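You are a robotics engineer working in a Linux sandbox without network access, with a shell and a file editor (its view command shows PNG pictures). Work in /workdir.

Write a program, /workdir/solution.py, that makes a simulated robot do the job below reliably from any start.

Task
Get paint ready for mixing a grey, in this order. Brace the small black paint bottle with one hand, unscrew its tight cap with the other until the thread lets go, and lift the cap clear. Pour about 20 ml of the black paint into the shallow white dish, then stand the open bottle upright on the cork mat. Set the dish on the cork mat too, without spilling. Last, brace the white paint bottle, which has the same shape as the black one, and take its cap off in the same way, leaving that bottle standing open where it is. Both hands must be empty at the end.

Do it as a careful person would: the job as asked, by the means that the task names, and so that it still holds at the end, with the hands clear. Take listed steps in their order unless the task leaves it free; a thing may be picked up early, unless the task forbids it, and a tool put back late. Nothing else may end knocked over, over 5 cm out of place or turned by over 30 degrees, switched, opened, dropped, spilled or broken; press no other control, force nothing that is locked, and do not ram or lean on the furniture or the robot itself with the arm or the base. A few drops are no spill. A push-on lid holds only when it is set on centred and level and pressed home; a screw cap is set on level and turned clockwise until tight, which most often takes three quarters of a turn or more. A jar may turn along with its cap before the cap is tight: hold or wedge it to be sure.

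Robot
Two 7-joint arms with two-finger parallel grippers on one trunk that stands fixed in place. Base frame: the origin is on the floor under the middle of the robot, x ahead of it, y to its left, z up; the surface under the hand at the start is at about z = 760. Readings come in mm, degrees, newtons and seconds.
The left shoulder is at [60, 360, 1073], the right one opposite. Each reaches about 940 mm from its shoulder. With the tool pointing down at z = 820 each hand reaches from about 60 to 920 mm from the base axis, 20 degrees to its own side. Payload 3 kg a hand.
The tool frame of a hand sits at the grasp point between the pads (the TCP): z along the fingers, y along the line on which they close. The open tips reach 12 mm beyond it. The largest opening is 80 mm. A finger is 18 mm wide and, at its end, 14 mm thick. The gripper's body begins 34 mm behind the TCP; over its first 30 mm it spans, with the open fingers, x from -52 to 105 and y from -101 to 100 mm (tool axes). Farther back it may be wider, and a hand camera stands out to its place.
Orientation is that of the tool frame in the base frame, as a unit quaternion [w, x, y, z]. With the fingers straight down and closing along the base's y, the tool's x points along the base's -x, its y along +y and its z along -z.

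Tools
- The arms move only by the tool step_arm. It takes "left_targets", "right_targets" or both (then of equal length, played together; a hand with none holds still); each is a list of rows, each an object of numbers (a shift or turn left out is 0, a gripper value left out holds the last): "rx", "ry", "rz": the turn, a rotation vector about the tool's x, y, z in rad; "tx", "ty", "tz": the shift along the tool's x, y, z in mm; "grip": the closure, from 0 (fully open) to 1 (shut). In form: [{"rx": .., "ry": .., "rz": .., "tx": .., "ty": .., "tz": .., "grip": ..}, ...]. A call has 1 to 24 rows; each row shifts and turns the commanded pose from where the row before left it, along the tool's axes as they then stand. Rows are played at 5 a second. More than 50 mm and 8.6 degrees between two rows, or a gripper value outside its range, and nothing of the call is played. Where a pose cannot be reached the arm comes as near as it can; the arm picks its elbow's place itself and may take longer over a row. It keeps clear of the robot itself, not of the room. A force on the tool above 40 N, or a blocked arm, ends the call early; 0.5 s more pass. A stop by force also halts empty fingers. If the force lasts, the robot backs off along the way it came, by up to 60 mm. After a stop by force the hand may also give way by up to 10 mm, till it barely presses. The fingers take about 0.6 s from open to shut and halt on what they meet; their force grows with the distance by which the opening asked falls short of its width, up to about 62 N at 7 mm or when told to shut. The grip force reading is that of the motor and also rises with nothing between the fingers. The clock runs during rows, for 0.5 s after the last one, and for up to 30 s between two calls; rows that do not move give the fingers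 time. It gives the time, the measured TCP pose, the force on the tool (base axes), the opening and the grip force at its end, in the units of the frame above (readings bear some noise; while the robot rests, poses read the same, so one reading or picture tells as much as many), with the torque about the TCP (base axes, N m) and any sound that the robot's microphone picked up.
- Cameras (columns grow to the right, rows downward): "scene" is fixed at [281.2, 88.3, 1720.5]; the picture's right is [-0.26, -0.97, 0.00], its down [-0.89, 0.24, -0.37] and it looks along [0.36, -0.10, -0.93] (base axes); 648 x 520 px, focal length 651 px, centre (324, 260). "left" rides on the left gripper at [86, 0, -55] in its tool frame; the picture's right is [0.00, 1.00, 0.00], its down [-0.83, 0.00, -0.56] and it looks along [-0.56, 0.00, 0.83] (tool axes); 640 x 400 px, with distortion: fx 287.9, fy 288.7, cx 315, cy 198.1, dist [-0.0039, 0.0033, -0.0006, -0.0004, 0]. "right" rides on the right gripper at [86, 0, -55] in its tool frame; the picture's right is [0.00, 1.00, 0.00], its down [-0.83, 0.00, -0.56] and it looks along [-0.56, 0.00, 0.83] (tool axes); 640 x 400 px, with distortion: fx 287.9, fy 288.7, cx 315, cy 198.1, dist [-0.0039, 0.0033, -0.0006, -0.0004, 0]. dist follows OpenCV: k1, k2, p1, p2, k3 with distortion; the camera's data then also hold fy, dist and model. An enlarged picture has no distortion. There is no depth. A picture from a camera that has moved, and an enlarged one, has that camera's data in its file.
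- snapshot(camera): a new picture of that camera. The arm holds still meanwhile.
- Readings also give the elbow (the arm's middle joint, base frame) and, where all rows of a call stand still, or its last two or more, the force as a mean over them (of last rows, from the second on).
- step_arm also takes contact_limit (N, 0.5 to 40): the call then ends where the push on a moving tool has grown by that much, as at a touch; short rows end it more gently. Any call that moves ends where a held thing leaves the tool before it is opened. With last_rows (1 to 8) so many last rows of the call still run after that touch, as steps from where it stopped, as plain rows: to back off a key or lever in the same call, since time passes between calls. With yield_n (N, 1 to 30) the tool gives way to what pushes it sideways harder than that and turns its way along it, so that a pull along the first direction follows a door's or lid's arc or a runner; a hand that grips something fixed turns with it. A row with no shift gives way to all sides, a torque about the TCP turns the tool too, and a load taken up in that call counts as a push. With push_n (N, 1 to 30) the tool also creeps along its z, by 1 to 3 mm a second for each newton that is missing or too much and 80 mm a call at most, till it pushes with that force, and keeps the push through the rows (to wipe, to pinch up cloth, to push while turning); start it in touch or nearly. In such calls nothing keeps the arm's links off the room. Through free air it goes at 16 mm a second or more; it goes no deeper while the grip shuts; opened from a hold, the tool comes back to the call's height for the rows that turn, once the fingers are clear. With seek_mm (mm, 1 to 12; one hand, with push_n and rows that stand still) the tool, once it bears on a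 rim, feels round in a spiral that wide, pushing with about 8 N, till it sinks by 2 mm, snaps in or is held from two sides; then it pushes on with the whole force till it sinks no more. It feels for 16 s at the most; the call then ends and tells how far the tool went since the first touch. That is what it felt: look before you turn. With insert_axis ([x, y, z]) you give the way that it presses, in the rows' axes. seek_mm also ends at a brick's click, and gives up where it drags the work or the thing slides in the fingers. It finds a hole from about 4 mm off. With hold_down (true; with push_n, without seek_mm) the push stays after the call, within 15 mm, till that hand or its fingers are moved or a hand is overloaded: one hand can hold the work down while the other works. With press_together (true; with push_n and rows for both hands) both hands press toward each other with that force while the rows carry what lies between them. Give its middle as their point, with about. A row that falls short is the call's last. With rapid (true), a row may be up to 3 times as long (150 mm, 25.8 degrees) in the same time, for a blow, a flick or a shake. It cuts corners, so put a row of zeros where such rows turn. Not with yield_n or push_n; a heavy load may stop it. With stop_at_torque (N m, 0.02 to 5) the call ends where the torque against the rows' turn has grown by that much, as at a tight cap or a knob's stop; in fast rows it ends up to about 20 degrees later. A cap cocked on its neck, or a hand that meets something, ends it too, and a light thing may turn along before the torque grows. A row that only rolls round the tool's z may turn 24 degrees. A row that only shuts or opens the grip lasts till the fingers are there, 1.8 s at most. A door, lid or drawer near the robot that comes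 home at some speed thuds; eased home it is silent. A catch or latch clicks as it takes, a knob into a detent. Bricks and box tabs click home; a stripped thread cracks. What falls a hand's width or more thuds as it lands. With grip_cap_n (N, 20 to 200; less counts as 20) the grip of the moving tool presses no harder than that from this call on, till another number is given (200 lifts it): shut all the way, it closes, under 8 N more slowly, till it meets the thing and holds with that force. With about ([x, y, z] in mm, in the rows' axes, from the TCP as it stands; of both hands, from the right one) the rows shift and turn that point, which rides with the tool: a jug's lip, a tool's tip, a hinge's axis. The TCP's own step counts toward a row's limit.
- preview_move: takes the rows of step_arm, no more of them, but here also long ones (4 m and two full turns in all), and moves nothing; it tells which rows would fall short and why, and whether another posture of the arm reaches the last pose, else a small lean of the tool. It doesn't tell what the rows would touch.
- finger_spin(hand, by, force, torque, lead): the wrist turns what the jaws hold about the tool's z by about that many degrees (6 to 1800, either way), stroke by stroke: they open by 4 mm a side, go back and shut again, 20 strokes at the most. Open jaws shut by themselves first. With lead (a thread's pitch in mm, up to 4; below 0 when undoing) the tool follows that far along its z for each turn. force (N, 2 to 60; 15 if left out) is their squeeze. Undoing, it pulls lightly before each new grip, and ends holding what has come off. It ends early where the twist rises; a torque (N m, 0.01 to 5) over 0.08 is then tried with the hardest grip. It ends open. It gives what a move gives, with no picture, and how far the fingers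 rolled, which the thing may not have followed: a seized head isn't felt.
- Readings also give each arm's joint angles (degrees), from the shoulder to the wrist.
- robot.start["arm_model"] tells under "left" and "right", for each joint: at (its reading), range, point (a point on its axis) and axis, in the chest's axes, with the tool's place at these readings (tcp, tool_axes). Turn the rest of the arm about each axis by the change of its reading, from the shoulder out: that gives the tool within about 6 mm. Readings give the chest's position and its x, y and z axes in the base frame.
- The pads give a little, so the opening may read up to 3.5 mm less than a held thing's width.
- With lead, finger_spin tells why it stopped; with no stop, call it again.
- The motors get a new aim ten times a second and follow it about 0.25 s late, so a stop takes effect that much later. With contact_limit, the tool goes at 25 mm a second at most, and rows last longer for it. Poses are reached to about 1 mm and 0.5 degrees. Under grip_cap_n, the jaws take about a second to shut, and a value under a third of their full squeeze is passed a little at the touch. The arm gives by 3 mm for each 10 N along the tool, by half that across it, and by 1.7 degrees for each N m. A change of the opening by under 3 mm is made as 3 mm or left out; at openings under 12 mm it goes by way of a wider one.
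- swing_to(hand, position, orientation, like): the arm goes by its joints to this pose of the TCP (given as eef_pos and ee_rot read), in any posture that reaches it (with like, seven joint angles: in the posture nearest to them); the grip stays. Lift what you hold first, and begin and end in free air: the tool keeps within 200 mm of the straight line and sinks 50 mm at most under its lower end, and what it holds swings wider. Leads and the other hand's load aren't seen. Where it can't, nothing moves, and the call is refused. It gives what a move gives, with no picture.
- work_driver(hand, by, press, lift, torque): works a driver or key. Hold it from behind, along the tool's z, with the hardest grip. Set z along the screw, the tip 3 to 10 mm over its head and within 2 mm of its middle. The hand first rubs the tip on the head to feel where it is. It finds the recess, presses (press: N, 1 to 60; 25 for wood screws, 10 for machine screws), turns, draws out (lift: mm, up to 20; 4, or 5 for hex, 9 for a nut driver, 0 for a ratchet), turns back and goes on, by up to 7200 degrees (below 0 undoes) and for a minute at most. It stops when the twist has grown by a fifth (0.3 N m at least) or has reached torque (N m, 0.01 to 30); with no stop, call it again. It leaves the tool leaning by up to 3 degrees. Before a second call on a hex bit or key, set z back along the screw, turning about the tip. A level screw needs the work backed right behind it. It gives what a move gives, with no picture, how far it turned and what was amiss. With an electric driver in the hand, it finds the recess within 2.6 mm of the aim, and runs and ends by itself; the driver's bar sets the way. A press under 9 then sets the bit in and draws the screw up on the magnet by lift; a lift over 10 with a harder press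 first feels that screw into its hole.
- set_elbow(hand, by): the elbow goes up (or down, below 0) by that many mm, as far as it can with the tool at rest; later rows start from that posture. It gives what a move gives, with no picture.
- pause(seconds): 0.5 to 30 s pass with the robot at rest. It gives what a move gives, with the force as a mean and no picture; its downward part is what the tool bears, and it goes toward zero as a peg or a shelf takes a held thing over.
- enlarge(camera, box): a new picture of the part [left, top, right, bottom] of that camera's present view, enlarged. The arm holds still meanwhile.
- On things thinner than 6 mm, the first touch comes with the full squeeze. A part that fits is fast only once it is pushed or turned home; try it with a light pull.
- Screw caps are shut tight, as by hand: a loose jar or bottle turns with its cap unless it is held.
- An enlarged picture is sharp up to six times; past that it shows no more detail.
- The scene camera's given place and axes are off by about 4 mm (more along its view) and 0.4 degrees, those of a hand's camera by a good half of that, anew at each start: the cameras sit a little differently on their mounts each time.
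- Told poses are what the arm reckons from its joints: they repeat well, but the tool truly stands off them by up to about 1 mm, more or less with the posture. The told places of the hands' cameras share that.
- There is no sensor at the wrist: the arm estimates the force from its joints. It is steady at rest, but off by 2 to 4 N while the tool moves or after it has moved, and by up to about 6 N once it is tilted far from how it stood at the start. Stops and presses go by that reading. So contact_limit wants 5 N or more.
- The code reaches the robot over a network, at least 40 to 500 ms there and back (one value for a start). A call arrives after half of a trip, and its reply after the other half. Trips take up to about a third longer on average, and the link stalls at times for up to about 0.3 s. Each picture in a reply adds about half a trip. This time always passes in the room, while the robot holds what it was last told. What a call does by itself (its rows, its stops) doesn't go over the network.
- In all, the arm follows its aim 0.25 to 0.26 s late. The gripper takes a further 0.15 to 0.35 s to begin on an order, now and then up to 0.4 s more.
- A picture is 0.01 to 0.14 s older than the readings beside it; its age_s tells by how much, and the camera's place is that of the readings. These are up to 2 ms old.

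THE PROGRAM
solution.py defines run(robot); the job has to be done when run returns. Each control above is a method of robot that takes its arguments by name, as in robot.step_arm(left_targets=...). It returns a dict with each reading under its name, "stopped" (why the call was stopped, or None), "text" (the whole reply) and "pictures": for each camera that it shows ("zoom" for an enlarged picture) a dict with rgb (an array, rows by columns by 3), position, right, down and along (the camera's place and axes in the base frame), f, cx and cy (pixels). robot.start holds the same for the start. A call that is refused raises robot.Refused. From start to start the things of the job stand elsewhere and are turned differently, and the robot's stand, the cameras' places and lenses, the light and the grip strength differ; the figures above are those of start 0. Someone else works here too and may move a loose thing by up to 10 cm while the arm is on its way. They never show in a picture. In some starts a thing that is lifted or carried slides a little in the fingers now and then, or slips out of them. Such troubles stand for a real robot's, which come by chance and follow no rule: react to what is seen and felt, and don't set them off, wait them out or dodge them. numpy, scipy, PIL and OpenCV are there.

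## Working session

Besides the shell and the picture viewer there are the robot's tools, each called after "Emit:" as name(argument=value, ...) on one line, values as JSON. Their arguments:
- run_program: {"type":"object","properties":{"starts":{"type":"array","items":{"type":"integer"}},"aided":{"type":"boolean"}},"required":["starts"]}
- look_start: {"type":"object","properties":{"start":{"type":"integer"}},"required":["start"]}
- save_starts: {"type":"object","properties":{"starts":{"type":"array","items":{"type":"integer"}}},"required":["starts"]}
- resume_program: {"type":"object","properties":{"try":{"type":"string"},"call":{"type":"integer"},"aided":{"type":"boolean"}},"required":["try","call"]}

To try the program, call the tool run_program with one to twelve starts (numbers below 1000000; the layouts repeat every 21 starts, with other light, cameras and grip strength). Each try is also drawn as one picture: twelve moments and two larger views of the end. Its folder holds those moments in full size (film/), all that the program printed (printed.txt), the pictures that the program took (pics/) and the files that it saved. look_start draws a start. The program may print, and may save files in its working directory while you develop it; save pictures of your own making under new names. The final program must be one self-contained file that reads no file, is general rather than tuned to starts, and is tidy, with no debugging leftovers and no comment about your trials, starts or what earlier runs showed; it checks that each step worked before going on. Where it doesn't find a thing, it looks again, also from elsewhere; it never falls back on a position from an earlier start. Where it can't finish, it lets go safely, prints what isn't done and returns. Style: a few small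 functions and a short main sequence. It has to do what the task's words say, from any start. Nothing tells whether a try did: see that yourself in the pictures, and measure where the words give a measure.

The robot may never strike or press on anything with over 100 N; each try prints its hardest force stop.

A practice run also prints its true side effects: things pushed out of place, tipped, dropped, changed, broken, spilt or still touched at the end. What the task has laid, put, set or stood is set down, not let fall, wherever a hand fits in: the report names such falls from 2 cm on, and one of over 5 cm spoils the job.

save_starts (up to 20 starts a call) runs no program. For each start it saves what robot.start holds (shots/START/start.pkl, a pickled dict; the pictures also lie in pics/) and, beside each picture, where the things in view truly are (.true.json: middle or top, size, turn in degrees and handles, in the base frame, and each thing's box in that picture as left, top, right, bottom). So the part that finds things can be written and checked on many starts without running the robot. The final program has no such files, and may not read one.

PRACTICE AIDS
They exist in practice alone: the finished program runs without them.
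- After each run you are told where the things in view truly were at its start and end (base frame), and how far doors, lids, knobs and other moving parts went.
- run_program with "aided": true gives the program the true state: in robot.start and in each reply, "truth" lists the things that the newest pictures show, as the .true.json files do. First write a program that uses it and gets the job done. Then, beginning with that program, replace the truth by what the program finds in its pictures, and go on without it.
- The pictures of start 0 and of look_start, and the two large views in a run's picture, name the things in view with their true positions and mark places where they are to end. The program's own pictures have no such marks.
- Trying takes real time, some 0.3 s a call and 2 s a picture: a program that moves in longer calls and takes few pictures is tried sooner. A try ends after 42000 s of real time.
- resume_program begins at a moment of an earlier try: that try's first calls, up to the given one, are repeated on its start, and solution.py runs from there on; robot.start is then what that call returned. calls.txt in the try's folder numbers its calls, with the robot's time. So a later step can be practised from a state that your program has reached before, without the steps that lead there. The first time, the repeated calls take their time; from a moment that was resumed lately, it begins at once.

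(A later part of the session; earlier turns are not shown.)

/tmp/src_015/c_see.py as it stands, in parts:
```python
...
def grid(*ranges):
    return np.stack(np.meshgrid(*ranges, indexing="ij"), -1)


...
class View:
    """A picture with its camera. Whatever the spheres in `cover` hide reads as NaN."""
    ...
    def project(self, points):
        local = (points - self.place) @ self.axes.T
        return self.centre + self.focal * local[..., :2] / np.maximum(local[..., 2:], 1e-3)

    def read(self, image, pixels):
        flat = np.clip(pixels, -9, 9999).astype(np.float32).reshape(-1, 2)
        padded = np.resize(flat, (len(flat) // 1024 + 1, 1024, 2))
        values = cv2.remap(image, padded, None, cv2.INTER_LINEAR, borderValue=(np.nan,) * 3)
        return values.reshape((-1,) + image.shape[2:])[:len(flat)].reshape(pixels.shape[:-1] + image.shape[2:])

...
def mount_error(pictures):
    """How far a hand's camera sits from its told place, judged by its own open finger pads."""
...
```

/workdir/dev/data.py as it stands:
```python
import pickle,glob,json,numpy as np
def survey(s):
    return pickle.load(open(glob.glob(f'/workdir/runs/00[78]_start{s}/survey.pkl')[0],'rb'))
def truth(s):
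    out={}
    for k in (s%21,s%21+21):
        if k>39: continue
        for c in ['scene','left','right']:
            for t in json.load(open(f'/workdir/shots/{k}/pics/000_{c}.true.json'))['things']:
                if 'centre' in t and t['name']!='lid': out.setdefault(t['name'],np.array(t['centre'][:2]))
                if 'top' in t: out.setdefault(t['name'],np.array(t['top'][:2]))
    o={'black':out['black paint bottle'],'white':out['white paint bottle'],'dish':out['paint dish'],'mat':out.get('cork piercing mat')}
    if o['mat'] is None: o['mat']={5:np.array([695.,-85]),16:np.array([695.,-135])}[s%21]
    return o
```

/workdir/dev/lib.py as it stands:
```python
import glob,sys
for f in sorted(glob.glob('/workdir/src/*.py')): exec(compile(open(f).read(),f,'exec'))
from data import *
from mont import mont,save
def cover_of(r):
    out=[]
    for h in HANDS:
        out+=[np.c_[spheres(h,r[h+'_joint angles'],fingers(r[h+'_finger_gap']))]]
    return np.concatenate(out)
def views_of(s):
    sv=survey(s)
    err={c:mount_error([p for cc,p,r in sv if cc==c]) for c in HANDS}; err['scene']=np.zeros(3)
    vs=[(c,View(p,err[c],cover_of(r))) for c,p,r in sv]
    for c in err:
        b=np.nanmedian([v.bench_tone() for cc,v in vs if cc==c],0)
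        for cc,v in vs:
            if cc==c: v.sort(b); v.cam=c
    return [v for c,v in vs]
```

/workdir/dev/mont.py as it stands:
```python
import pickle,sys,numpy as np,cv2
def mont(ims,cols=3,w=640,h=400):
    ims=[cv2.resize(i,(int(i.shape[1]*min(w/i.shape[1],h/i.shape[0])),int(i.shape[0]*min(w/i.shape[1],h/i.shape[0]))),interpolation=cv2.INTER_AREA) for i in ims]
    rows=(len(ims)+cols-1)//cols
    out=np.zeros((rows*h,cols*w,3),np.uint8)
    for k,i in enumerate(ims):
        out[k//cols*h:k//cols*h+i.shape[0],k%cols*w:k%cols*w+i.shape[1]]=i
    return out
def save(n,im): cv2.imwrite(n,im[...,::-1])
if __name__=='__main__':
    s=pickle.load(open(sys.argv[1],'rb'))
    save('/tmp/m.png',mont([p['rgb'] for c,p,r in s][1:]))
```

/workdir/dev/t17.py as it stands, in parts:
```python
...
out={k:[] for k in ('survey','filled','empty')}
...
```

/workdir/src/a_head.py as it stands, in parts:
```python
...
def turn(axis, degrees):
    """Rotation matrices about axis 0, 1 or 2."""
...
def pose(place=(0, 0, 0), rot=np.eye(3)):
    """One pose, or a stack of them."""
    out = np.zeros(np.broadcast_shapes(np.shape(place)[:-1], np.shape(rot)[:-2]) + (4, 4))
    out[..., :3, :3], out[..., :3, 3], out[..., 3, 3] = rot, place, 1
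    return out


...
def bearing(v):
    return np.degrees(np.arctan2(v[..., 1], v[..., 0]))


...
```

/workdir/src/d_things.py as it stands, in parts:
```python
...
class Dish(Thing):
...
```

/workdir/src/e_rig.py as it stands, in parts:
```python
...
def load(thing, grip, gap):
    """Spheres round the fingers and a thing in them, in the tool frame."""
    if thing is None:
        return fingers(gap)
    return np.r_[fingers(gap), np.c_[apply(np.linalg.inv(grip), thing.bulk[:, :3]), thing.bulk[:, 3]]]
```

Emit:
run_program(starts=[108,109,110,111,112,113,114,115,116,117,118,119])

```text
start 108: the program ran to its end; ended at 519 s after 249 calls; force stops 0; side effects: none; picture: runs/025_start108/film.png
truly, at the start (base frame, mm): black paint bottle middle [396.0, 264.0, 808.0], turned 161.0 degrees; paint dish middle [403.0, 179.0, 773.0], turned -179.0 degrees; cork piercing mat top [695.0, -85.0, 768.0], turned 90.0 degrees; white paint bottle middle [602.0, -242.0, 808.0], turned 104.0 degrees; lid middle [602.0, -242.0, 852.0], turned 104.0 degrees; lid middle [396.0, 264.0, 852.0], turned 161.0 degrees; black lacing cord middle [660.0, 246.0, 761.0]; mask cut-out middle [695.0, 345.0, 761.0], turned -180.0 degrees; lid middle [821.0, -186.0, 818.0], turned -120.0 degrees; awl middle [717.0, 208.0, 767.0], turned -93.0 degrees; punch lever middle [693.0, 80.0, 826.0], turned to -0.0 degrees (shut 0.0, open 24.0); medium jar middle [821.0, -186.0, 790.0], turned -120.0 degrees; cork piercing mat middle [695.0, -85.0, 764.0], turned 90.0 degrees; rinse jar middle [819.0, 385.0, 813.0], turned 90.0 degrees; blank tag middle [735.0, -400.0, 761.0], turned 90.0 degrees; lever punch middle [702.0, 80.0, 782.0], turned 90.0 degrees
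truly, at the end (base frame, mm): black paint bottle middle [675.0, -28.0, 816.0], turned 137.0 degrees; paint dish middle [698.0, -113.0, 781.0], turned 171.0 degrees; cork piercing mat top [695.0, -85.0, 768.0], turned 90.0 degrees; white paint bottle middle [602.0, -241.0, 808.0], turned 104.0 degrees; marker pen cap middle [442.0, 688.0, 877.0], turned 90.0 degrees; water spray trigger middle [700.0, -639.0, 940.0], turned to -0.0 degrees (shut 0.0, open 20.0); marker pen cap middle [427.0, 702.0, 877.0], turned 90.0 degrees; marker pen middle [442.0, 688.0, 827.0], turned 90.0 degrees; masking tape middle [590.0, -610.0, 773.0], turned 90.0 degrees; marker pen middle [427.0, 702.0, 827.0], turned 90.0 degrees; pen pot middle [450.0, 710.0, 809.0], turned 90.0 degrees; lid middle [686.0, -327.0, 768.0], turned 55.0 degrees; sponge middle [700.0, -550.0, 776.0]; mask cut-out middle [695.0, 345.0, 761.0], turned -180.0 degrees; water spray middle [700.0, -670.0, 873.0], turned -90.0 degrees; ball of twine middle [580.0, 700.0, 795.0], turned 90.0 degrees
truly, parts that move: punch lever turns from 0 (shut) to 24 (open) degrees: -0 at the start, -0 to -0 on the way, -0 at the end; binder clip handle turns from 0 (shut) to 32 (open) degrees: -0 at the start, -0 to -0 on the way, -0 at the end; water spray trigger turns from 0 (shut) to 20 (open) degrees: -0 at the start, -0 to -0 on the way, -0 at the end; punch pin slides from 0 (shut) to 6 (open) mm: -0 at the start, -0 to -0 on the way, -0 at the end
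Poured about 21 ml.

start 109: the program ran to its end; ended at 473 s after 258 calls; force stops 0; side effects: none; picture: runs/025_start109/film.png
truly, at the start (base frame, mm): black paint bottle middle [399.0, 246.0, 808.0], turned 83.0 degrees; paint dish middle [467.0, 103.0, 773.0], turned -83.0 degrees; cork piercing mat top [695.0, -35.0, 768.0], turned 90.0 degrees; white paint bottle middle [399.0, -30.0, 808.0], turned 117.0 degrees; lid middle [399.0, 246.0, 852.0], turned 83.0 degrees; lid middle [821.0, -136.0, 818.0], turned -120.0 degrees; black lacing cord middle [660.0, 296.0, 761.0]; mask cut-out middle [695.0, 395.0, 761.0], turned -180.0 degrees; lid middle [399.0, -30.0, 852.0], turned 117.0 degrees; cork piercing mat middle [695.0, -35.0, 764.0], turned 90.0 degrees; medium jar middle [821.0, -136.0, 790.0], turned -120.0 degrees; awl middle [717.0, 258.0, 767.0], turned -93.0 degrees; punch lever middle [693.0, 130.0, 826.0], turned to -0.0 degrees (shut 0.0, open 24.0); blank tag middle [735.0, -350.0, 761.0], turned 90.0 degrees; rinse jar middle [819.0, 435.0, 813.0], turned 90.0 degrees; shallow paint pot middle [857.0, -169.0, 768.0], turned 90.0 degrees
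truly, at the end (base frame, mm): black paint bottle middle [679.0, -93.0, 816.0], turned 112.0 degrees; paint dish middle [690.0, -1.0, 781.0], turned -58.0 degrees; cork piercing mat top [695.0, -35.0, 768.0], turned 90.0 degrees; white paint bottle middle [400.0, -29.0, 808.0], turned 116.0 degrees; water spray trigger middle [700.0, -589.0, 940.0], turned to -0.0 degrees (shut 0.0, open 20.0); masking tape middle [590.0, -560.0, 773.0], turned 90.0 degrees; marker pen cap middle [442.0, 738.0, 877.0], turned 90.0 degrees; marker pen cap middle [427.0, 752.0, 877.0], turned 90.0 degrees; water spray middle [700.0, -620.0, 873.0], turned -90.0 degrees; sponge middle [700.0, -500.0, 776.0]; mask cut-out middle [695.0, 395.0, 761.0], turned -180.0 degrees; black lacing cord middle [660.0, 296.0, 761.0]; marker pen middle [442.0, 738.0, 827.0], turned 90.0 degrees; marker pen middle [427.0, 752.0, 827.0], turned 90.0 degrees; binder clip handle middle [758.0, -436.0, 775.0], turned to -0.0 degrees (shut 0.0, open 32.0)
truly, parts that move: punch lever turns from 0 (shut) to 24 (open) degrees: -0 at the start, -0 to -0 on the way, -0 at the end; binder clip handle turns from 0 (shut) to 32 (open) degrees: -0 at the start, -0 to -0 on the way, -0 at the end; water spray trigger turns from 0 (shut) to 20 (open) degrees: -0 at the start, -0 to -0 on the way, -0 at the end; punch pin slides from 0 (shut) to 6 (open) mm: -0 at the start, -0 to -0 on the way, -0 at the end
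Planning anew: there is no way to carry the black bottle
Poured about 24 ml.

start 110: the program ran to its end; ended at 359 s after 224 calls; force stops 0; side effects: none; picture: runs/025_start110/film.png
truly, at the start (base frame, mm): black paint bottle middle [571.0, -43.0, 808.0], turned 119.0 degrees; paint dish middle [535.0, 270.0, 773.0], turned -52.0 degrees; cork piercing mat top [745.0, -35.0, 768.0], turned 90.0 degrees; white paint bottle middle [571.0, -210.0, 808.0], turned 167.0 degrees; lid middle [571.0, -210.0, 852.0], turned 167.0 degrees; lid middle [571.0, -43.0, 852.0], turned 119.0 degrees; punch lever middle [743.0, 130.0, 826.0], turned to -0.0 degrees (shut 0.0, open 24.0); lever punch middle [752.0, 130.0, 782.0], turned 90.0 degrees; black lacing cord middle [710.0, 295.0, 761.0]; punch pin middle [793.0, 130.0, 787.0], slid to -0.0 (shut 0.0, open 6.0); lid middle [871.0, -137.0, 818.0], turned -120.0 degrees; blank tag middle [785.0, -350.0, 761.0], turned 90.0 degrees; awl middle [768.0, 258.0, 767.0], turned -93.0 degrees; cork piercing mat middle [745.0, -35.0, 764.0], turned 90.0 degrees; medium jar middle [871.0, -137.0, 790.0], turned -120.0 degrees; binder clip handle middle [808.0, -437.0, 775.0], turned to -0.0 degrees (shut 0.0, open 32.0)
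truly, at the end (base frame, mm): black paint bottle middle [763.0, -92.0, 816.0], turned 132.0 degrees; paint dish middle [749.0, 6.0, 781.0], turned -36.0 degrees; cork piercing mat top [745.0, -35.0, 768.0], turned 90.0 degrees; white paint bottle middle [570.0, -210.0, 808.0], turned 173.0 degrees; water spray trigger middle [750.0, -589.0, 940.0], turned to -0.0 degrees (shut 0.0, open 20.0); lid middle [606.0, -327.0, 768.0], turned 69.0 degrees; marker pen cap middle [492.0, 738.0, 877.0], turned 90.0 degrees; marker pen cap middle [477.0, 752.0, 877.0], turned 90.0 degrees; masking tape middle [640.0, -560.0, 773.0], turned 90.0 degrees; marker pen middle [492.0, 738.0, 827.0], turned 90.0 degrees; water spray middle [750.0, -620.0, 873.0], turned -90.0 degrees; marker pen middle [477.0, 752.0, 827.0], turned 90.0 degrees; sponge middle [750.0, -500.0, 776.0]
truly, parts that move: punch lever turns from 0 (shut) to 24 (open) degrees: -0 at the start, -0 to -0 on the way, -0 at the end; punch pin slides from 0 (shut) to 6 (open) mm: -0 at the start, -0 to -0 on the way, -0 at the end; binder clip handle turns from 0 (shut) to 32 (open) degrees: -0 at the start, -0 to -0 on the way, -0 at the end; water spray trigger turns from 0 (shut) to 20 (open) degrees: -0 at the start, -0 to -0 on the way, -0 at the end
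Poured about 26 ml.

start 111: the program ran to its end; ended at 421 s after 255 calls; force stops 0; side effects: none; picture: runs/025_start111/film.png
truly, at the start (base frame, mm): black paint bottle middle [699.0, 405.0, 808.0], turned -90.0 degrees; paint dish middle [511.0, -106.0, 773.0], turned -17.0 degrees; cork piercing mat top [795.0, -35.0, 768.0], turned 90.0 degrees; white paint bottle middle [620.0, -176.0, 808.0], turned -134.0 degrees; lid middle [620.0, -176.0, 852.0], turned -134.0 degrees; lid middle [699.0, 405.0, 852.0], turned -90.0 degrees; black lacing cord middle [760.0, 295.0, 761.0]; punch lever middle [793.0, 130.0, 826.0], turned to -0.0 degrees (shut 0.0, open 24.0)
truly, at the end (base frame, mm): black paint bottle middle [778.0, 36.0, 816.0], turned -128.0 degrees; paint dish middle [802.0, -59.0, 781.0], turned -22.0 degrees; cork piercing mat top [795.0, -35.0, 768.0], turned 90.0 degrees; white paint bottle middle [620.0, -176.0, 808.0], turned -134.0 degrees; marker pen cap middle [542.0, 738.0, 877.0], turned 90.0 degrees; marker pen cap middle [527.0, 752.0, 877.0], turned 90.0 degrees; water spray trigger middle [800.0, -589.0, 940.0], turned to -0.0 degrees (shut 0.0, open 20.0); masking tape middle [690.0, -560.0, 773.0], turned 90.0 degrees; lid middle [688.0, -289.0, 768.0], turned -177.0 degrees; marker pen middle [542.0, 738.0, 827.0], turned 90.0 degrees; marker pen middle [527.0, 752.0, 827.0], turned 90.0 degrees
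truly, parts that move: punch lever turns from 0 (shut) to 24 (open) degrees: -0 at the start, -0 to -0 on the way, -0 at the end; water spray trigger turns from 0 (shut) to 20 (open) degrees: -0 at the start, -0 to -0 on the way, -0 at the end; binder clip handle turns from 0 (shut) to 32 (open) degrees: -0 at the start, -0 to -0 on the way, -0 at the end; punch pin slides from 0 (shut) to 6 (open) mm: -0 at the start, -0 to -0 on the way, -0 at the end
Poured about 20 ml.

start 112: the program ran to its end; ended at 391 s after 238 calls; force stops 0; side effects: none; picture: runs/025_start112/film.png
truly, at the start (base frame, mm): black paint bottle middle [429.0, 310.0, 808.0], turned -144.0 degrees; paint dish middle [467.0, -35.0, 773.0], turned 139.0 degrees; cork piercing mat top [745.0, -85.0, 768.0], turned 90.0 degrees; white paint bottle middle [456.0, -262.0, 808.0], turned -71.0 degrees; lid middle [429.0, 310.0, 852.0], turned -144.0 degrees; lid middle [456.0, -262.0, 852.0], turned -71.0 degrees; cork piercing mat middle [745.0, -85.0, 764.0], turned 90.0 degrees; black lacing cord middle [710.0, 246.0, 761.0]; punch lever middle [743.0, 80.0, 826.0], turned to -0.0 degrees (shut 0.0, open 24.0); lid middle [871.0, -186.0, 818.0], turned -120.0 degrees; awl middle [767.0, 208.0, 767.0], turned -93.0 degrees; mask cut-out middle [745.0, 345.0, 761.0], turned -180.0 degrees; medium jar middle [871.0, -186.0, 790.0], turned -120.0 degrees; lever punch middle [752.0, 80.0, 782.0], turned 90.0 degrees
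truly, at the end (base frame, mm): black paint bottle middle [731.0, -149.0, 816.0], turned 176.0 degrees; paint dish middle [745.0, -61.0, 781.0], turned 153.0 degrees; cork piercing mat top [745.0, -85.0, 768.0], turned 90.0 degrees; white paint bottle middle [458.0, -258.0, 808.0], turned -84.0 degrees; marker pen cap middle [492.0, 688.0, 877.0], turned 90.0 degrees; marker pen cap middle [477.0, 702.0, 877.0], turned 90.0 degrees; lid middle [530.0, 342.0, 768.0], turned -179.0 degrees; lid middle [539.0, -339.0, 768.0], turned -98.0 degrees; water spray trigger middle [750.0, -639.0, 940.0], turned to -0.0 degrees (shut 0.0, open 20.0); marker pen middle [492.0, 688.0, 827.0], turned 90.0 degrees; marker pen middle [477.0, 702.0, 827.0], turned 90.0 degrees; pen pot middle [500.0, 710.0, 809.0], turned 90.0 degrees; masking tape middle [640.0, -610.0, 773.0], turned 90.0 degrees; ball of twine middle [630.0, 700.0, 795.0], turned 90.0 degrees
truly, parts that move: punch lever turns from 0 (shut) to 24 (open) degrees: -0 at the start, -0 to -0 on the way, -0 at the end; binder clip handle turns from 0 (shut) to 32 (open) degrees: -0 at the start, -0 to -0 on the way, -0 at the end; water spray trigger turns from 0 (shut) to 20 (open) degrees: -0 at the start, -0 to -0 on the way, -0 at the end; punch pin slides from 0 (shut) to 6 (open) mm: -0 at the start, -0 to -0 on the way, -0 at the end
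Poured about 20 ml.

start 113: the program ran to its end; ended at 361 s after 237 calls; force stops 0; side effects: none; picture: runs/025_start113/film.png
truly, at the start (base frame, mm): black paint bottle middle [620.0, 168.0, 808.0], turned 107.0 degrees; paint dish middle [554.0, 23.0, 773.0], turned 140.0 degrees; cork piercing mat top [795.0, -35.0, 768.0], turned 90.0 degrees; white paint bottle middle [699.0, -297.0, 808.0], turned 90.0 degrees; lid middle [699.0, -297.0, 852.0], turned 90.0 degrees; lid middle [620.0, 168.0, 852.0], turned 107.0 degrees; punch lever middle [793.0, 130.0, 826.0], turned to -0.0 degrees (shut 0.0, open 24.0); black lacing cord middle [760.0, 296.0, 761.0]; blank tag middle [835.0, -350.0, 761.0], turned 90.0 degrees; water spray trigger middle [800.0, -589.0, 940.0], turned to -0.0 degrees (shut 0.0, open 20.0); awl middle [817.0, 258.0, 767.0], turned -93.0 degrees; lever punch middle [802.0, 130.0, 782.0], turned 90.0 degrees; punch pin middle [843.0, 130.0, 787.0], slid to -0.0 (shut 0.0, open 6.0); sponge middle [800.0, -500.0, 776.0]; mask cut-out middle [795.0, 395.0, 761.0], turned -180.0 degrees; masking tape middle [690.0, -560.0, 773.0], turned 90.0 degrees
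truly, at the end (base frame, mm): black paint bottle middle [782.0, -107.0, 816.0], turned 167.0 degrees; paint dish middle [791.0, -17.0, 781.0], turned 145.0 degrees; cork piercing mat top [795.0, -35.0, 768.0], turned 90.0 degrees; white paint bottle middle [697.0, -297.0, 808.0], turned 86.0 degrees; marker pen cap middle [542.0, 738.0, 877.0], turned 90.0 degrees; marker pen cap middle [527.0, 752.0, 877.0], turned 90.0 degrees; water spray trigger middle [800.0, -589.0, 940.0], turned to -0.0 degrees (shut 0.0, open 20.0); lid middle [505.0, 198.0, 768.0], turned 72.0 degrees; masking tape middle [690.0, -560.0, 773.0], turned 90.0 degrees; marker pen middle [542.0, 738.0, 827.0], turned 90.0 degrees; marker pen middle [527.0, 752.0, 827.0], turned 90.0 degrees
truly, parts that move: punch lever turns from 0 (shut) to 24 (open) degrees: -0 at the start, -0 to -0 on the way, -0 at the end; water spray trigger turns from 0 (shut) to 20 (open) degrees: -0 at the start, -0 to -0 on the way, -0 at the end; punch pin slides from 0 (shut) to 6 (open) mm: -0 at the start, -0 to -0 on the way, -0 at the end; binder clip handle turns from 0 (shut) to 32 (open) degrees: -0 at the start, -0 to -0 on the way, -0 at the end
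Poured about 21 ml.

start 114: the program ran to its end; ended at 445 s after 227 calls; force stops 0; side effects: none; picture: runs/025_start114/film.png
truly, at the start (base frame, mm): black paint bottle middle [504.0, 248.0, 808.0], turned -84.0 degrees; paint dish middle [506.0, -113.0, 773.0], turned 21.0 degrees; cork piercing mat top [795.0, -135.0, 768.0], turned 90.0 degrees; white paint bottle middle [720.0, -289.0, 808.0], turned 39.0 degrees; lid middle [504.0, 248.0, 852.0], turned -84.0 degrees; lid middle [720.0, -289.0, 852.0], turned 39.0 degrees; cork piercing mat middle [795.0, -135.0, 764.0], turned 90.0 degrees; black lacing cord middle [760.0, 195.0, 761.0]; punch lever middle [793.0, 30.0, 826.0], turned to -0.0 degrees (shut 0.0, open 24.0)
truly, at the end (base frame, mm): black paint bottle middle [793.0, -203.0, 816.0], turned -111.0 degrees; paint dish middle [793.0, -101.0, 781.0], turned 34.0 degrees; cork piercing mat top [795.0, -135.0, 768.0], turned 90.0 degrees; white paint bottle middle [721.0, -291.0, 808.0], turned 37.0 degrees; marker pen cap middle [542.0, 638.0, 877.0], turned 90.0 degrees; marker pen cap middle [527.0, 652.0, 877.0], turned 90.0 degrees; marker pen middle [542.0, 638.0, 827.0], turned 90.0 degrees; marker pen middle [527.0, 652.0, 827.0], turned 90.0 degrees; pen pot middle [550.0, 660.0, 809.0], turned 90.0 degrees; lid middle [597.0, 277.0, 768.0], turned -134.0 degrees; ball of twine middle [680.0, 650.0, 795.0], turned 90.0 degrees
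truly, parts that move: punch lever turns from 0 (shut) to 24 (open) degrees: -0 at the start, -0 to -0 on the way, -0 at the end; binder clip handle turns from 0 (shut) to 32 (open) degrees: -0 at the start, -0 to -0 on the way, -0 at the end; punch pin slides from 0 (shut) to 6 (open) mm: -0 at the start, -0 to -0 on the way, -0 at the end; water spray trigger turns from 0 (shut) to 20 (open) degrees: -0 at the start, -0 to -0 on the way, -0 at the end
Poured about 21 ml.

start 115: the program ran to its end; ended at 418 s after 257 calls; force stops 0; side effects: none; picture: runs/025_start115/film.png
truly, at the start (base frame, mm): black paint bottle middle [600.0, -24.0, 808.0], turned -178.0 degrees; paint dish middle [454.0, 27.0, 773.0], turned 49.0 degrees; cork piercing mat top [695.0, -35.0, 768.0], turned 90.0 degrees; white paint bottle middle [577.0, -242.0, 808.0], turned 120.0 degrees; lid middle [577.0, -242.0, 852.0], turned 120.0 degrees; punch lever middle [693.0, 130.0, 826.0], turned to -0.0 degrees (shut 0.0, open 24.0); water spray trigger middle [700.0, -589.0, 940.0], turned to -0.0 degrees (shut 0.0, open 20.0); awl middle [718.0, 258.0, 767.0], turned -93.0 degrees; punch pin middle [743.0, 130.0, 787.0], slid to -0.0 (shut 0.0, open 6.0); black lacing cord middle [660.0, 295.0, 761.0]; lever punch middle [702.0, 130.0, 782.0], turned 90.0 degrees; lid middle [600.0, -24.0, 852.0], turned -178.0 degrees; blank tag middle [735.0, -350.0, 761.0], turned 90.0 degrees; sponge middle [700.0, -500.0, 776.0]; masking tape middle [590.0, -560.0, 773.0], turned 90.0 degrees; binder clip handle middle [758.0, -437.0, 775.0], turned to -0.0 degrees (shut 0.0, open 32.0)
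truly, at the end (base frame, mm): black paint bottle middle [688.0, 22.0, 816.0], turned 165.0 degrees; paint dish middle [695.0, -79.0, 781.0], turned 28.0 degrees; cork piercing mat top [695.0, -35.0, 768.0], turned 90.0 degrees; white paint bottle middle [577.0, -243.0, 808.0], turned 120.0 degrees; water spray trigger middle [700.0, -589.0, 940.0], turned to -0.0 degrees (shut 0.0, open 20.0); masking tape middle [590.0, -560.0, 773.0], turned 90.0 degrees; marker pen cap middle [442.0, 738.0, 877.0], turned 90.0 degrees; marker pen cap middle [427.0, 752.0, 877.0], turned 90.0 degrees; water spray middle [700.0, -620.0, 873.0], turned -90.0 degrees; sponge middle [700.0, -500.0, 776.0]; mask cut-out middle [695.0, 395.0, 761.0], turned -180.0 degrees; black lacing cord middle [660.0, 295.0, 761.0]; marker pen middle [442.0, 738.0, 827.0], turned 90.0 degrees; lid middle [683.0, -284.0, 768.0], turned 77.0 degrees; marker pen middle [427.0, 752.0, 827.0], turned 90.0 degrees; binder clip handle middle [758.0, -437.0, 775.0], turned to -0.0 degrees (shut 0.0, open 32.0)
truly, parts that move: punch lever turns from 0 (shut) to 24 (open) degrees: -0 at the start, -0 to -0 on the way, -0 at the end; water spray trigger turns from 0 (shut) to 20 (open) degrees: -0 at the start, -0 to -0 on the way, -0 at the end; punch pin slides from 0 (shut) to 6 (open) mm: -0 at the start, -0 to -0 on the way, -0 at the end; binder clip handle turns from 0 (shut) to 32 (open) degrees: -0 at the start, -0 to -0 on the way, -0 at the end
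Poured about 20 ml.

start 116: the program ran to its end; ended at 343 s after 229 calls; force stops 0; side effects: none; picture: runs/025_start116/film.png
truly, at the start (base frame, mm): black paint bottle middle [546.0, 103.0, 808.0], turned 103.0 degrees; paint dish middle [400.0, 146.0, 773.0], turned 87.0 degrees; cork piercing mat top [695.0, -35.0, 768.0], turned 90.0 degrees; white paint bottle middle [383.0, -62.0, 808.0], turned 79.0 degrees; lid middle [546.0, 103.0, 852.0], turned 103.0 degrees; lid middle [383.0, -62.0, 852.0], turned 79.0 degrees; punch lever middle [693.0, 130.0, 826.0], turned to -0.0 degrees (shut 0.0, open 24.0); black lacing cord middle [660.0, 295.0, 761.0]; blank tag middle [735.0, -350.0, 761.0], turned 90.0 degrees; lid middle [821.0, -137.0, 818.0], turned -120.0 degrees; awl middle [718.0, 258.0, 767.0], turned -93.0 degrees; cork piercing mat middle [695.0, -35.0, 764.0], turned 90.0 degrees; water spray trigger middle [700.0, -589.0, 940.0], turned to -0.0 degrees (shut 0.0, open 20.0); medium jar middle [821.0, -137.0, 790.0], turned -120.0 degrees; lever punch middle [702.0, 130.0, 782.0], turned 90.0 degrees; mask cut-out middle [695.0, 395.0, 761.0], turned -180.0 degrees
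truly, at the end (base frame, mm): black paint bottle middle [688.0, -104.0, 816.0], turned 77.0 degrees; paint dish middle [696.0, -21.0, 781.0], turned 86.0 degrees; cork piercing mat top [695.0, -35.0, 768.0], turned 90.0 degrees; white paint bottle middle [382.0, -62.0, 808.0], turned 80.0 degrees; water spray trigger middle [700.0, -589.0, 940.0], turned to -0.0 degrees (shut 0.0, open 20.0); masking tape middle [590.0, -560.0, 773.0], turned 90.0 degrees; marker pen cap middle [442.0, 738.0, 877.0], turned 90.0 degrees; lid middle [567.0, 270.0, 768.0], turned 69.0 degrees; marker pen cap middle [427.0, 752.0, 877.0], turned 90.0 degrees; water spray middle [700.0, -620.0, 873.0], turned -90.0 degrees; sponge middle [700.0, -500.0, 776.0]; mask cut-out middle [695.0, 395.0, 761.0], turned -180.0 degrees; black lacing cord middle [660.0, 295.0, 761.0]; marker pen middle [442.0, 738.0, 827.0], turned 90.0 degrees; marker pen middle [427.0, 752.0, 827.0], turned 90.0 degrees; binder clip handle middle [758.0, -437.0, 775.0], turned to -0.0 degrees (shut 0.0, open 32.0)
truly, parts that move: punch lever turns from 0 (shut) to 24 (open) degrees: -0 at the start, -0 to -0 on the way, -0 at the end; water spray trigger turns from 0 (shut) to 20 (open) degrees: -0 at the start, -0 to -0 on the way, -0 at the end; binder clip handle turns from 0 (shut) to 32 (open) degrees: -0 at the start, -0 to -0 on the way, -0 at the end; punch pin slides from 0 (shut) to 6 (open) mm: -0 at the start, -0 to -0 on the way, -0 at the end
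Poured about 19 ml.

start 117: the program ran to its end; ended at 355 s after 217 calls; force stops 0; side effects: none; picture: runs/025_start117/film.png
truly, at the start (base frame, mm): black paint bottle middle [639.0, 270.0, 808.0], turned -4.0 degrees; paint dish middle [658.0, 18.0, 773.0], turned -179.0 degrees; cork piercing mat top [795.0, -85.0, 768.0], turned 90.0 degrees; white paint bottle middle [486.0, -118.0, 808.0], turned -50.0 degrees; lid middle [639.0, 270.0, 852.0], turned -4.0 degrees; lid middle [486.0, -118.0, 852.0], turned -50.0 degrees; black lacing cord middle [760.0, 245.0, 761.0]; mask cut-out middle [795.0, 345.0, 761.0], turned -180.0 degrees; cork piercing mat middle [795.0, -85.0, 764.0], turned 90.0 degrees; awl middle [818.0, 208.0, 767.0], turned -93.0 degrees; punch lever middle [793.0, 80.0, 826.0], turned to -0.0 degrees (shut 0.0, open 24.0); lid middle [921.0, -187.0, 818.0], turned -120.0 degrees; lever punch middle [802.0, 80.0, 782.0], turned 90.0 degrees; rinse jar middle [920.0, 384.0, 813.0], turned 90.0 degrees; medium jar middle [921.0, -187.0, 790.0], turned -120.0 degrees; plastic card middle [936.0, 301.0, 767.0], turned 90.0 degrees
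truly, at the end (base frame, mm): black paint bottle middle [783.0, -137.0, 816.0], turned -5.0 degrees; paint dish middle [793.0, -50.0, 781.0], turned -178.0 degrees; cork piercing mat top [795.0, -85.0, 768.0], turned 90.0 degrees; white paint bottle middle [485.0, -119.0, 808.0], turned -48.0 degrees; marker pen cap middle [542.0, 688.0, 877.0], turned 90.0 degrees; marker pen cap middle [527.0, 702.0, 877.0], turned 90.0 degrees; lid middle [632.0, 383.0, 768.0], turned -49.0 degrees; marker pen middle [542.0, 688.0, 827.0], turned 90.0 degrees; marker pen middle [527.0, 702.0, 827.0], turned 90.0 degrees; water spray trigger middle [800.0, -639.0, 940.0], turned to -0.0 degrees (shut 0.0, open 20.0); pen pot middle [550.0, 710.0, 809.0], turned 90.0 degrees; masking tape middle [690.0, -610.0, 773.0], turned 90.0 degrees
truly, parts that move: punch lever turns from 0 (shut) to 24 (open) degrees: -0 at the start, -0 to -0 on the way, -0 at the end; binder clip handle turns from 0 (shut) to 32 (open) degrees: -0 at the start, -0 to -0 on the way, -0 at the end; water spray trigger turns from 0 (shut) to 20 (open) degrees: -0 at the start, -0 to -0 on the way, -0 at the end; punch pin slides from 0 (shut) to 6 (open) mm: -0 at the start, -0 to -0 on the way, -0 at the end
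Poured about 20 ml.

start 118: the program ran to its end; ended at 542 s after 257 calls; force stops 0; side effects: none; picture: runs/025_start118/film.png
truly, at the start (base frame, mm): black paint bottle middle [665.0, 210.0, 808.0], turned -167.0 degrees; paint dish middle [591.0, -269.0, 773.0], turned 145.0 degrees; cork piercing mat top [795.0, -135.0, 768.0], turned 90.0 degrees; white paint bottle middle [501.0, -84.0, 808.0], turned 8.0 degrees; lid middle [665.0, 210.0, 852.0], turned -167.0 degrees; lid middle [501.0, -84.0, 852.0], turned 8.0 degrees; black lacing cord middle [760.0, 196.0, 761.0]; punch lever middle [793.0, 30.0, 826.0], turned to -0.0 degrees (shut 0.0, open 24.0); awl middle [818.0, 158.0, 767.0], turned -93.0 degrees; mask cut-out middle [795.0, 295.0, 761.0], turned -180.0 degrees; lever punch middle [802.0, 30.0, 782.0], turned 90.0 degrees; rinse jar middle [919.0, 335.0, 813.0], turned 90.0 degrees; cork piercing mat middle [795.0, -135.0, 764.0], turned 90.0 degrees; plastic card middle [936.0, 251.0, 767.0], turned 90.0 degrees; long eyelash yarn middle [943.0, 180.0, 761.0]; paint palette middle [950.0, 226.0, 765.0], turned 90.0 degrees
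truly, at the end (base frame, mm): black paint bottle middle [782.0, -194.0, 816.0], turned -177.0 degrees; paint dish middle [793.0, -110.0, 781.0], turned 114.0 degrees; cork piercing mat top [795.0, -135.0, 768.0], turned 90.0 degrees; white paint bottle middle [501.0, -84.0, 808.0], turned 13.0 degrees; marker pen cap middle [542.0, 638.0, 877.0], turned 90.0 degrees; marker pen cap middle [527.0, 652.0, 877.0], turned 90.0 degrees; marker pen middle [542.0, 638.0, 827.0], turned 90.0 degrees; marker pen middle [527.0, 652.0, 827.0], turned 90.0 degrees; pen pot middle [550.0, 660.0, 809.0], turned 90.0 degrees; ball of twine middle [680.0, 650.0, 795.0], turned 90.0 degrees
truly, parts that move: punch lever turns from 0 (shut) to 24 (open) degrees: -0 at the start, -0 to -0 on the way, -0 at the end; binder clip handle turns from 0 (shut) to 32 (open) degrees: -0 at the start, -0 to -0 on the way, -0 at the end; punch pin slides from 0 (shut) to 6 (open) mm: -0 at the start, -0 to -0 on the way, -0 at the end; water spray trigger turns from 0 (shut) to 20 (open) degrees: -0 at the start, -0 to -0 on the way, -0 at the end
Planning anew: there is no way to carry the black bottle
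Poured about 20 ml.

start 119: the program ran to its end; ended at 322 s after 213 calls; force stops 0; side effects: none; picture: runs/025_start119/film.png
truly, at the start (base frame, mm): black paint bottle middle [548.0, 344.0, 808.0], turned -147.0 degrees; paint dish middle [636.0, 85.0, 773.0], turned -50.0 degrees; cork piercing mat top [795.0, -35.0, 768.0], turned 90.0 degrees; white paint bottle middle [560.0, -221.0, 808.0], turned 146.0 degrees; lid middle [548.0, 344.0, 852.0], turned -147.0 degrees; lid middle [560.0, -221.0, 852.0], turned 146.0 degrees; black lacing cord middle [760.0, 295.0, 761.0]; punch lever middle [793.0, 130.0, 826.0], turned to -0.0 degrees (shut 0.0, open 24.0); blank tag middle [835.0, -350.0, 761.0], turned 90.0 degrees; awl middle [818.0, 258.0, 767.0], turned -93.0 degrees; mask cut-out middle [795.0, 395.0, 761.0], turned -180.0 degrees; cork piercing mat middle [795.0, -35.0, 764.0], turned 90.0 degrees; lid middle [921.0, -137.0, 818.0], turned -120.0 degrees; lever punch middle [802.0, 130.0, 782.0], turned 90.0 degrees; binder clip handle middle [858.0, -437.0, 775.0], turned to -0.0 degrees (shut 0.0, open 32.0); medium jar middle [921.0, -137.0, 790.0], turned -120.0 degrees
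truly, at the end (base frame, mm): black paint bottle middle [784.0, -103.0, 816.0], turned 169.0 degrees; paint dish middle [793.0, -11.0, 781.0], turned -48.0 degrees; cork piercing mat top [795.0, -35.0, 768.0], turned 90.0 degrees; white paint bottle middle [560.0, -221.0, 808.0], turned 145.0 degrees; marker pen cap middle [542.0, 738.0, 877.0], turned 90.0 degrees; lid middle [641.0, 349.0, 768.0], turned 172.0 degrees; marker pen cap middle [527.0, 752.0, 877.0], turned 90.0 degrees; water spray trigger middle [800.0, -589.0, 940.0], turned to -0.0 degrees (shut 0.0, open 20.0); masking tape middle [690.0, -560.0, 773.0], turned 90.0 degrees; lid middle [672.0, -279.0, 768.0], turned 108.0 degrees; marker pen middle [542.0, 738.0, 827.0], turned 90.0 degrees; marker pen middle [527.0, 752.0, 827.0], turned 90.0 degrees
truly, parts that move: punch lever turns from 0 (shut) to 24 (open) degrees: -0 at the start, -0 to -0 on the way, -0 at the end; binder clip handle turns from 0 (shut) to 32 (open) degrees: -0 at the start, -0 to -0 on the way, -0 at the end; punch pin slides from 0 (shut) to 6 (open) mm: -0 at the start, -0 to -0 on the way, -0 at the end; water spray trigger turns from 0 (shut) to 20 (open) degrees: -0 at the start, -0 to -0 on the way, -0 at the end
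Poured about 20 ml.
```

```bash
cd /workdir; ls runs/025_start110/pics | head -100 | tr '\n' ' '; echo; grep -n "pause" -A1 runs/025_start110/calls.txt | tr '\n' ' '; echo; grep -n "pause" -A1 runs/025_start109/calls.txt | tr '\n' ' '; ls dev; cat dev/t21.py; cat dev/sh.py
```

```text
000_left.json 000_left.png 000_right.json 000_right.png 000_scene.json 000_scene.png 006_right.json 006_right.png 009_right.json 009_right.png 011_right.json 011_right.png 015_left.json 015_left.png 018_left.json 018_left.png 020_left.json 020_left.png 021_scene.json 021_scene.png 028_right.json 028_right.png 029_left.json 029_left.png 030_scene.json 030_scene.png 032_right.json 032_right.png 033_left.json 033_left.png 034_scene.json 034_scene.png 036_right.json 036_right.png 037_left.json 037_left.png 038_scene.json 038_scene.png 075_right.json 075_right.png 076_left.json 076_left.png 077_scene.json 077_scene.png 081_right.json 081_right.png 082_left.json 082_left.png 083_scene.json 083_scene.png 084_left.json 084_left.png 086_right.json 086_right.png 087_left.json 087_left.png 088_scene.json 088_scene.png 091_left.json 091_left.png 094_left.json 094_left.png 098_left.json 098_left.png 102_left.json 102_left.png 105_left.json 105_left.png 109_left.json 109_left.png 112_left.json 112_left.png 116_left.json 116_left.png 119_left.json 119_left.png 123_left.json 123_left.png 126_left.json 126_left.png 130_left.json 130_left.png 133_left.json 133_left.png 137_left.json 137_left.png 140_left.json 140_left.png 144_left.json 144_left.png 146_right.json 146_right.png 147_left.json 147_left.png 148_scene.json 148_scene.png 150_left.json 150_left.png 152_right.json 152_right.png 
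74:74 127.3 s pause 75-75 127.4 s snapshot -- 77:77 131.5 s pause 78-78 131.6 s snapshot -- 80:80 135.9 s pause 81-81 136.1 s snapshot -- 83:83 140.4 s pause 84-84 140.6 s snapshot -- 86:86 144.8 s pause 87-87 145.0 s snapshot -- 89:89 149.1 s pause 90-90 149.2 s snapshot -- 92:92 153.4 s pause 93-93 153.5 s snapshot -- 95:95 157.6 s pause 96-96 157.8 s snapshot -- 98:98 161.9 s pause 99-99 162.0 s snapshot -- 101:101 166.1 s pause 102-102 166.3 s snapshot -- 104:104 170.5 s pause 105-105 170.7 s snapshot -- 107:107 175.4 s pause 108-108 175.5 s snapshot -- 110:110 180.4 s pause 111-111 180.6 s snapshot -- 113:113 185.3 s pause 114-114 185.4 s snapshot -- 116:116 190.4 s pause 117-117 190.6 s snapshot -- 119:119 195.3 s pause 120-120 195.4 s snapshot 
103:103 204.1 s pause 104-104 204.3 s snapshot -- 106:106 208.8 s pause 107-107 209.0 s snapshot -- 109:109 213.6 s pause 110-110 213.8 s snapshot -- 112:112 218.4 s pause 113-113 218.6 s snapshot -- 115:115 223.2 s pause 116-116 223.5 s snapshot -- 118:118 227.9 s pause 119-119 228.1 s snapshot -- 121:121 232.5 s pause 122-122 232.8 s snapshot -- 124:124 237.1 s pause 125-125 237.4 s snapshot -- 127:127 241.8 s pause 128-128 242.0 s snapshot -- 130:130 246.4 s pause 131-131 246.6 s snapshot -- 133:133 251.2 s pause 134-134 251.4 s snapshot -- 136:136 256.4 s pause 137-137 256.7 s snapshot -- 139:139 261.9 s pause 140-140 262.1 s snapshot -- 142:142 267.2 s pause 143-143 267.5 s snapshot -- 145:145 272.6 s pause 146-146 272.9 s snapshot -- 148:148 277.9 s pause 149-149 278.1 s snapshot all.sh
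base.py
common.py
data.py
debug.py
dishgeo.py
e1.py
e2.py
e3.py
e4.py
fake.py
fault.py
geo.py
geo2.py
kin.py
lib.py
mont.py
rep.py
sh.py
survey1.py
t1.py
t10.py
t11.py
t12.py
t13.py
t14.py
t15.py
t16.py
t17.py
t18.py
t19.py
t2.py
t20.py
t21.py
t3.py
t4.py
t5.py
t6.py
t7.py
t8.py
t9.py
from sh import *
import re
ims=[]; C=9
for run in sys.argv[1:]:
    L=open('/workdir/runs/'+run+'/log.txt').read(); S=shots(run)
    g=re.findall(r'\[(\d+) \d+s\] gauge +([\d.]+) ml tilt ([\d.]+)',L)[-C:]
    for n,a,t in g:
        s=S[int(n)]; v=vw(s); P=spot(s['frames']['dish'])
        pts=P+grid(np.linspace(50,-50,170),np.linspace(50,-50,170),[10.])[:,:,0]@turn(2,bearing(P-v.place)).T
        im=np.nan_to_num(v.read(View(s['picture']).rgb,v.project(pts)))
        im=(255*(im/255)**.6).astype(np.uint8).copy(); cv2.putText(im,'%s@%s'%(a[:-1],t),(3,14),0,.5,(0,255,255),1); cv2.putText(im,run[9:],(3,165),0,.5,(0,255,255),1); ims.append(im)
save('/tmp/m.png',mont(ims,C,170,170))
from lib import *
import pickle,warnings,glob
warnings.simplefilter('ignore')
def shots(run):
    d=glob.glob('/workdir/runs/'+run)[0]
    out={}
    for s in pickle.load(open(d+'/shots.pkl','rb')):
        s['picture']['rgb']=cv2.imdecode(s['jpg'],1); out[s['n']]=s
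    return out
def vw(s):
    v=View(s['picture'],s['err'].get(s['camera'],np.zeros(3)),s['cover']); v.sort(s['tone'].get(s['camera'],v.bench_tone())); return v
THINGS={'black bottle':Bottle('b',-1),'white bottle':Bottle('w'),'dish':Dish('d'),'cork mat':Mat('m')}
def draw(s,marks=True,label=''):
    im=s['picture']['rgb'].copy()
    if marks:
        v=vw(s)
        for n,f in s['frames'].items():
            for h in HANDS:
                if s['held'][h]==n: f=s['aim'][h]@np.linalg.inv(s['grip'][h])
            if f is None: continue
            for part in THINGS[n].parts:
                P=apply(f,part)
                if ((P-v.place)@v.axes[2]).min()>20:
                    for x,y in v.project(v.outline(P)[0]): cv2.circle(im,(int(round(x)),int(round(y))),1,(0,255,0),-1)
    cv2.putText(im,'%d %s %s'%(s['n'],s['camera'][0],label),(5,20),0,.7,(0,255,255),2)
    return im
if __name__=='__main__':
    S=shots(sys.argv[1]); ns=[n for n in eval(sys.argv[2]) if n in S]
    if len(sys.argv)>3: ns=[n for n in ns if S[n]['camera'][0] in sys.argv[3]]
    c=2 if len(ns)<5 else 3 if len(ns)<10 else 4
    save('/tmp/m.png',mont([draw(S[n],len(sys.argv)<5) for n in ns],c,*((640,400) if c==2 else (480,300) if c==3 else (400,250))))
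```

```bash
cd /workdir; cat dev/lib.py | head -30; cat runs/025_start110/pics/144_left.json | head -c 900; cat > dev/pourpics.py <<'E'
import sys,json,glob,os,warnings
warnings.simplefilter('ignore')
src=''.join(open(f).read() for f in sorted(glob.glob('/workdir/src/*.py'))); exec(src)
def pic(p):
    d=json.load(open(p[:-4]+'.json')); d['rgb']=cv2.imread(p)[...,::-1].copy(); return d
def pour_shots(run):
    calls=[l.split() for l in open(f'/workdir/runs/{run}/calls.txt')]
    snaps=[i for i,c in enumerate(calls) if c[3]=='snapshot']
    files=sorted(glob.glob(f'/workdir/runs/{run}/pics/*.png'))[3:]
    return [(float(calls[i][1]),f) for i,f in zip(snaps,files) if calls[i-1][3]=='pause'], files
def gauge_run(run,place,last=8):
    sh,files=pour_shots(run); cam=sh[0][1].split('_')[-1][:-4]
    err=mount_error([pic(f) for f in files[:6] if cam in f.split('/')[-1]])
    d=Dish('d'); d.frame=pose(place); out=[]
    for t,f in sh[-last:]:
        p=pic(f); v=View(p,err)
        pts=d.place+grid(np.linspace(52,-52,210),np.linspace(52,-52,210),[10.])[:,:,0]@turn(2,bearing(d.place-v.place)).T
        im=np.nan_to_num(v.read(v.rgb,v.project(pts))); im=(255*(im/255)**.6).astype(np.uint8)[...,::-1].copy()
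        out.append((t,f,im,p))
    return out
if __name__=='__main__':
    rows=[]
    for run,place in eval(sys.argv[1]):
        o=gauge_run(run,place,6)
        for t,f,im,p in o: cv2.putText(im,'%s %.0fs'%(run[9:],t),(3,14),0,.5,(0,255,255),1)
        rows.append(np.hstack([x[2] for x in o])); print([os.path.basename(x[1]) for x in o])
    cv2.imwrite('/tmp/m.png',np.vstack(rows))
E
python dev/pourpics.py "[('025_start110',(535,270,760)),('025_start109',(467,103,760)),('025_start112',(467,-35,760)),('025_start117',(658,18,760))]"
```

```text
import glob,sys
for f in sorted(glob.glob('/workdir/src/*.py')): exec(compile(open(f).read(),f,'exec'))
from data import *
from mont import mont,save
def cover_of(r):
    out=[]
    for h in HANDS:
        out+=[np.c_[spheres(h,r[h+'_joint angles'],fingers(r[h+'_finger_gap']))]]
    return np.concatenate(out)
def views_of(s):
    sv=survey(s)
    err={c:mount_error([p for cc,p,r in sv if cc==c]) for c in HANDS}; err['scene']=np.zeros(3)
    vs=[(c,View(p,err[c],cover_of(r))) for c,p,r in sv]
    for c in err:
        b=np.nanmedian([v.bench_tone() for cc,v in vs if cc==c],0)
        for cc,v in vs:
            if cc==c: v.sort(b); v.cam=c
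    return [v for c,v in vs]
{"position": [538.7, 293.0, 884.2], "right": [0.9863, -0.1645, -0.0005], "down": [-0.1486, -0.8923, 0.4262], "along": [-0.0705, -0.4204, -0.9047], "f": 287.9, "cx": 315.0, "cy": 198.1, "fy": 288.7, "dist": [-0.0039, 0.0033, -0.0006, -0.0004, 0], "model": "radial", "age_s": 0.026}['126_left.png', '130_left.png', '133_left.png', '137_left.png', '140_left.png', '144_left.png']
['157_left.png', '161_left.png', '164_left.png', '167_left.png', '171_left.png', '174_left.png']
['141_right.png', '145_right.png', '148_right.png', '152_right.png', '155_right.png', '159_right.png']
['128_right.png', '132_right.png', '135_right.png', '139_right.png', '142_right.png', '146_right.png']
```

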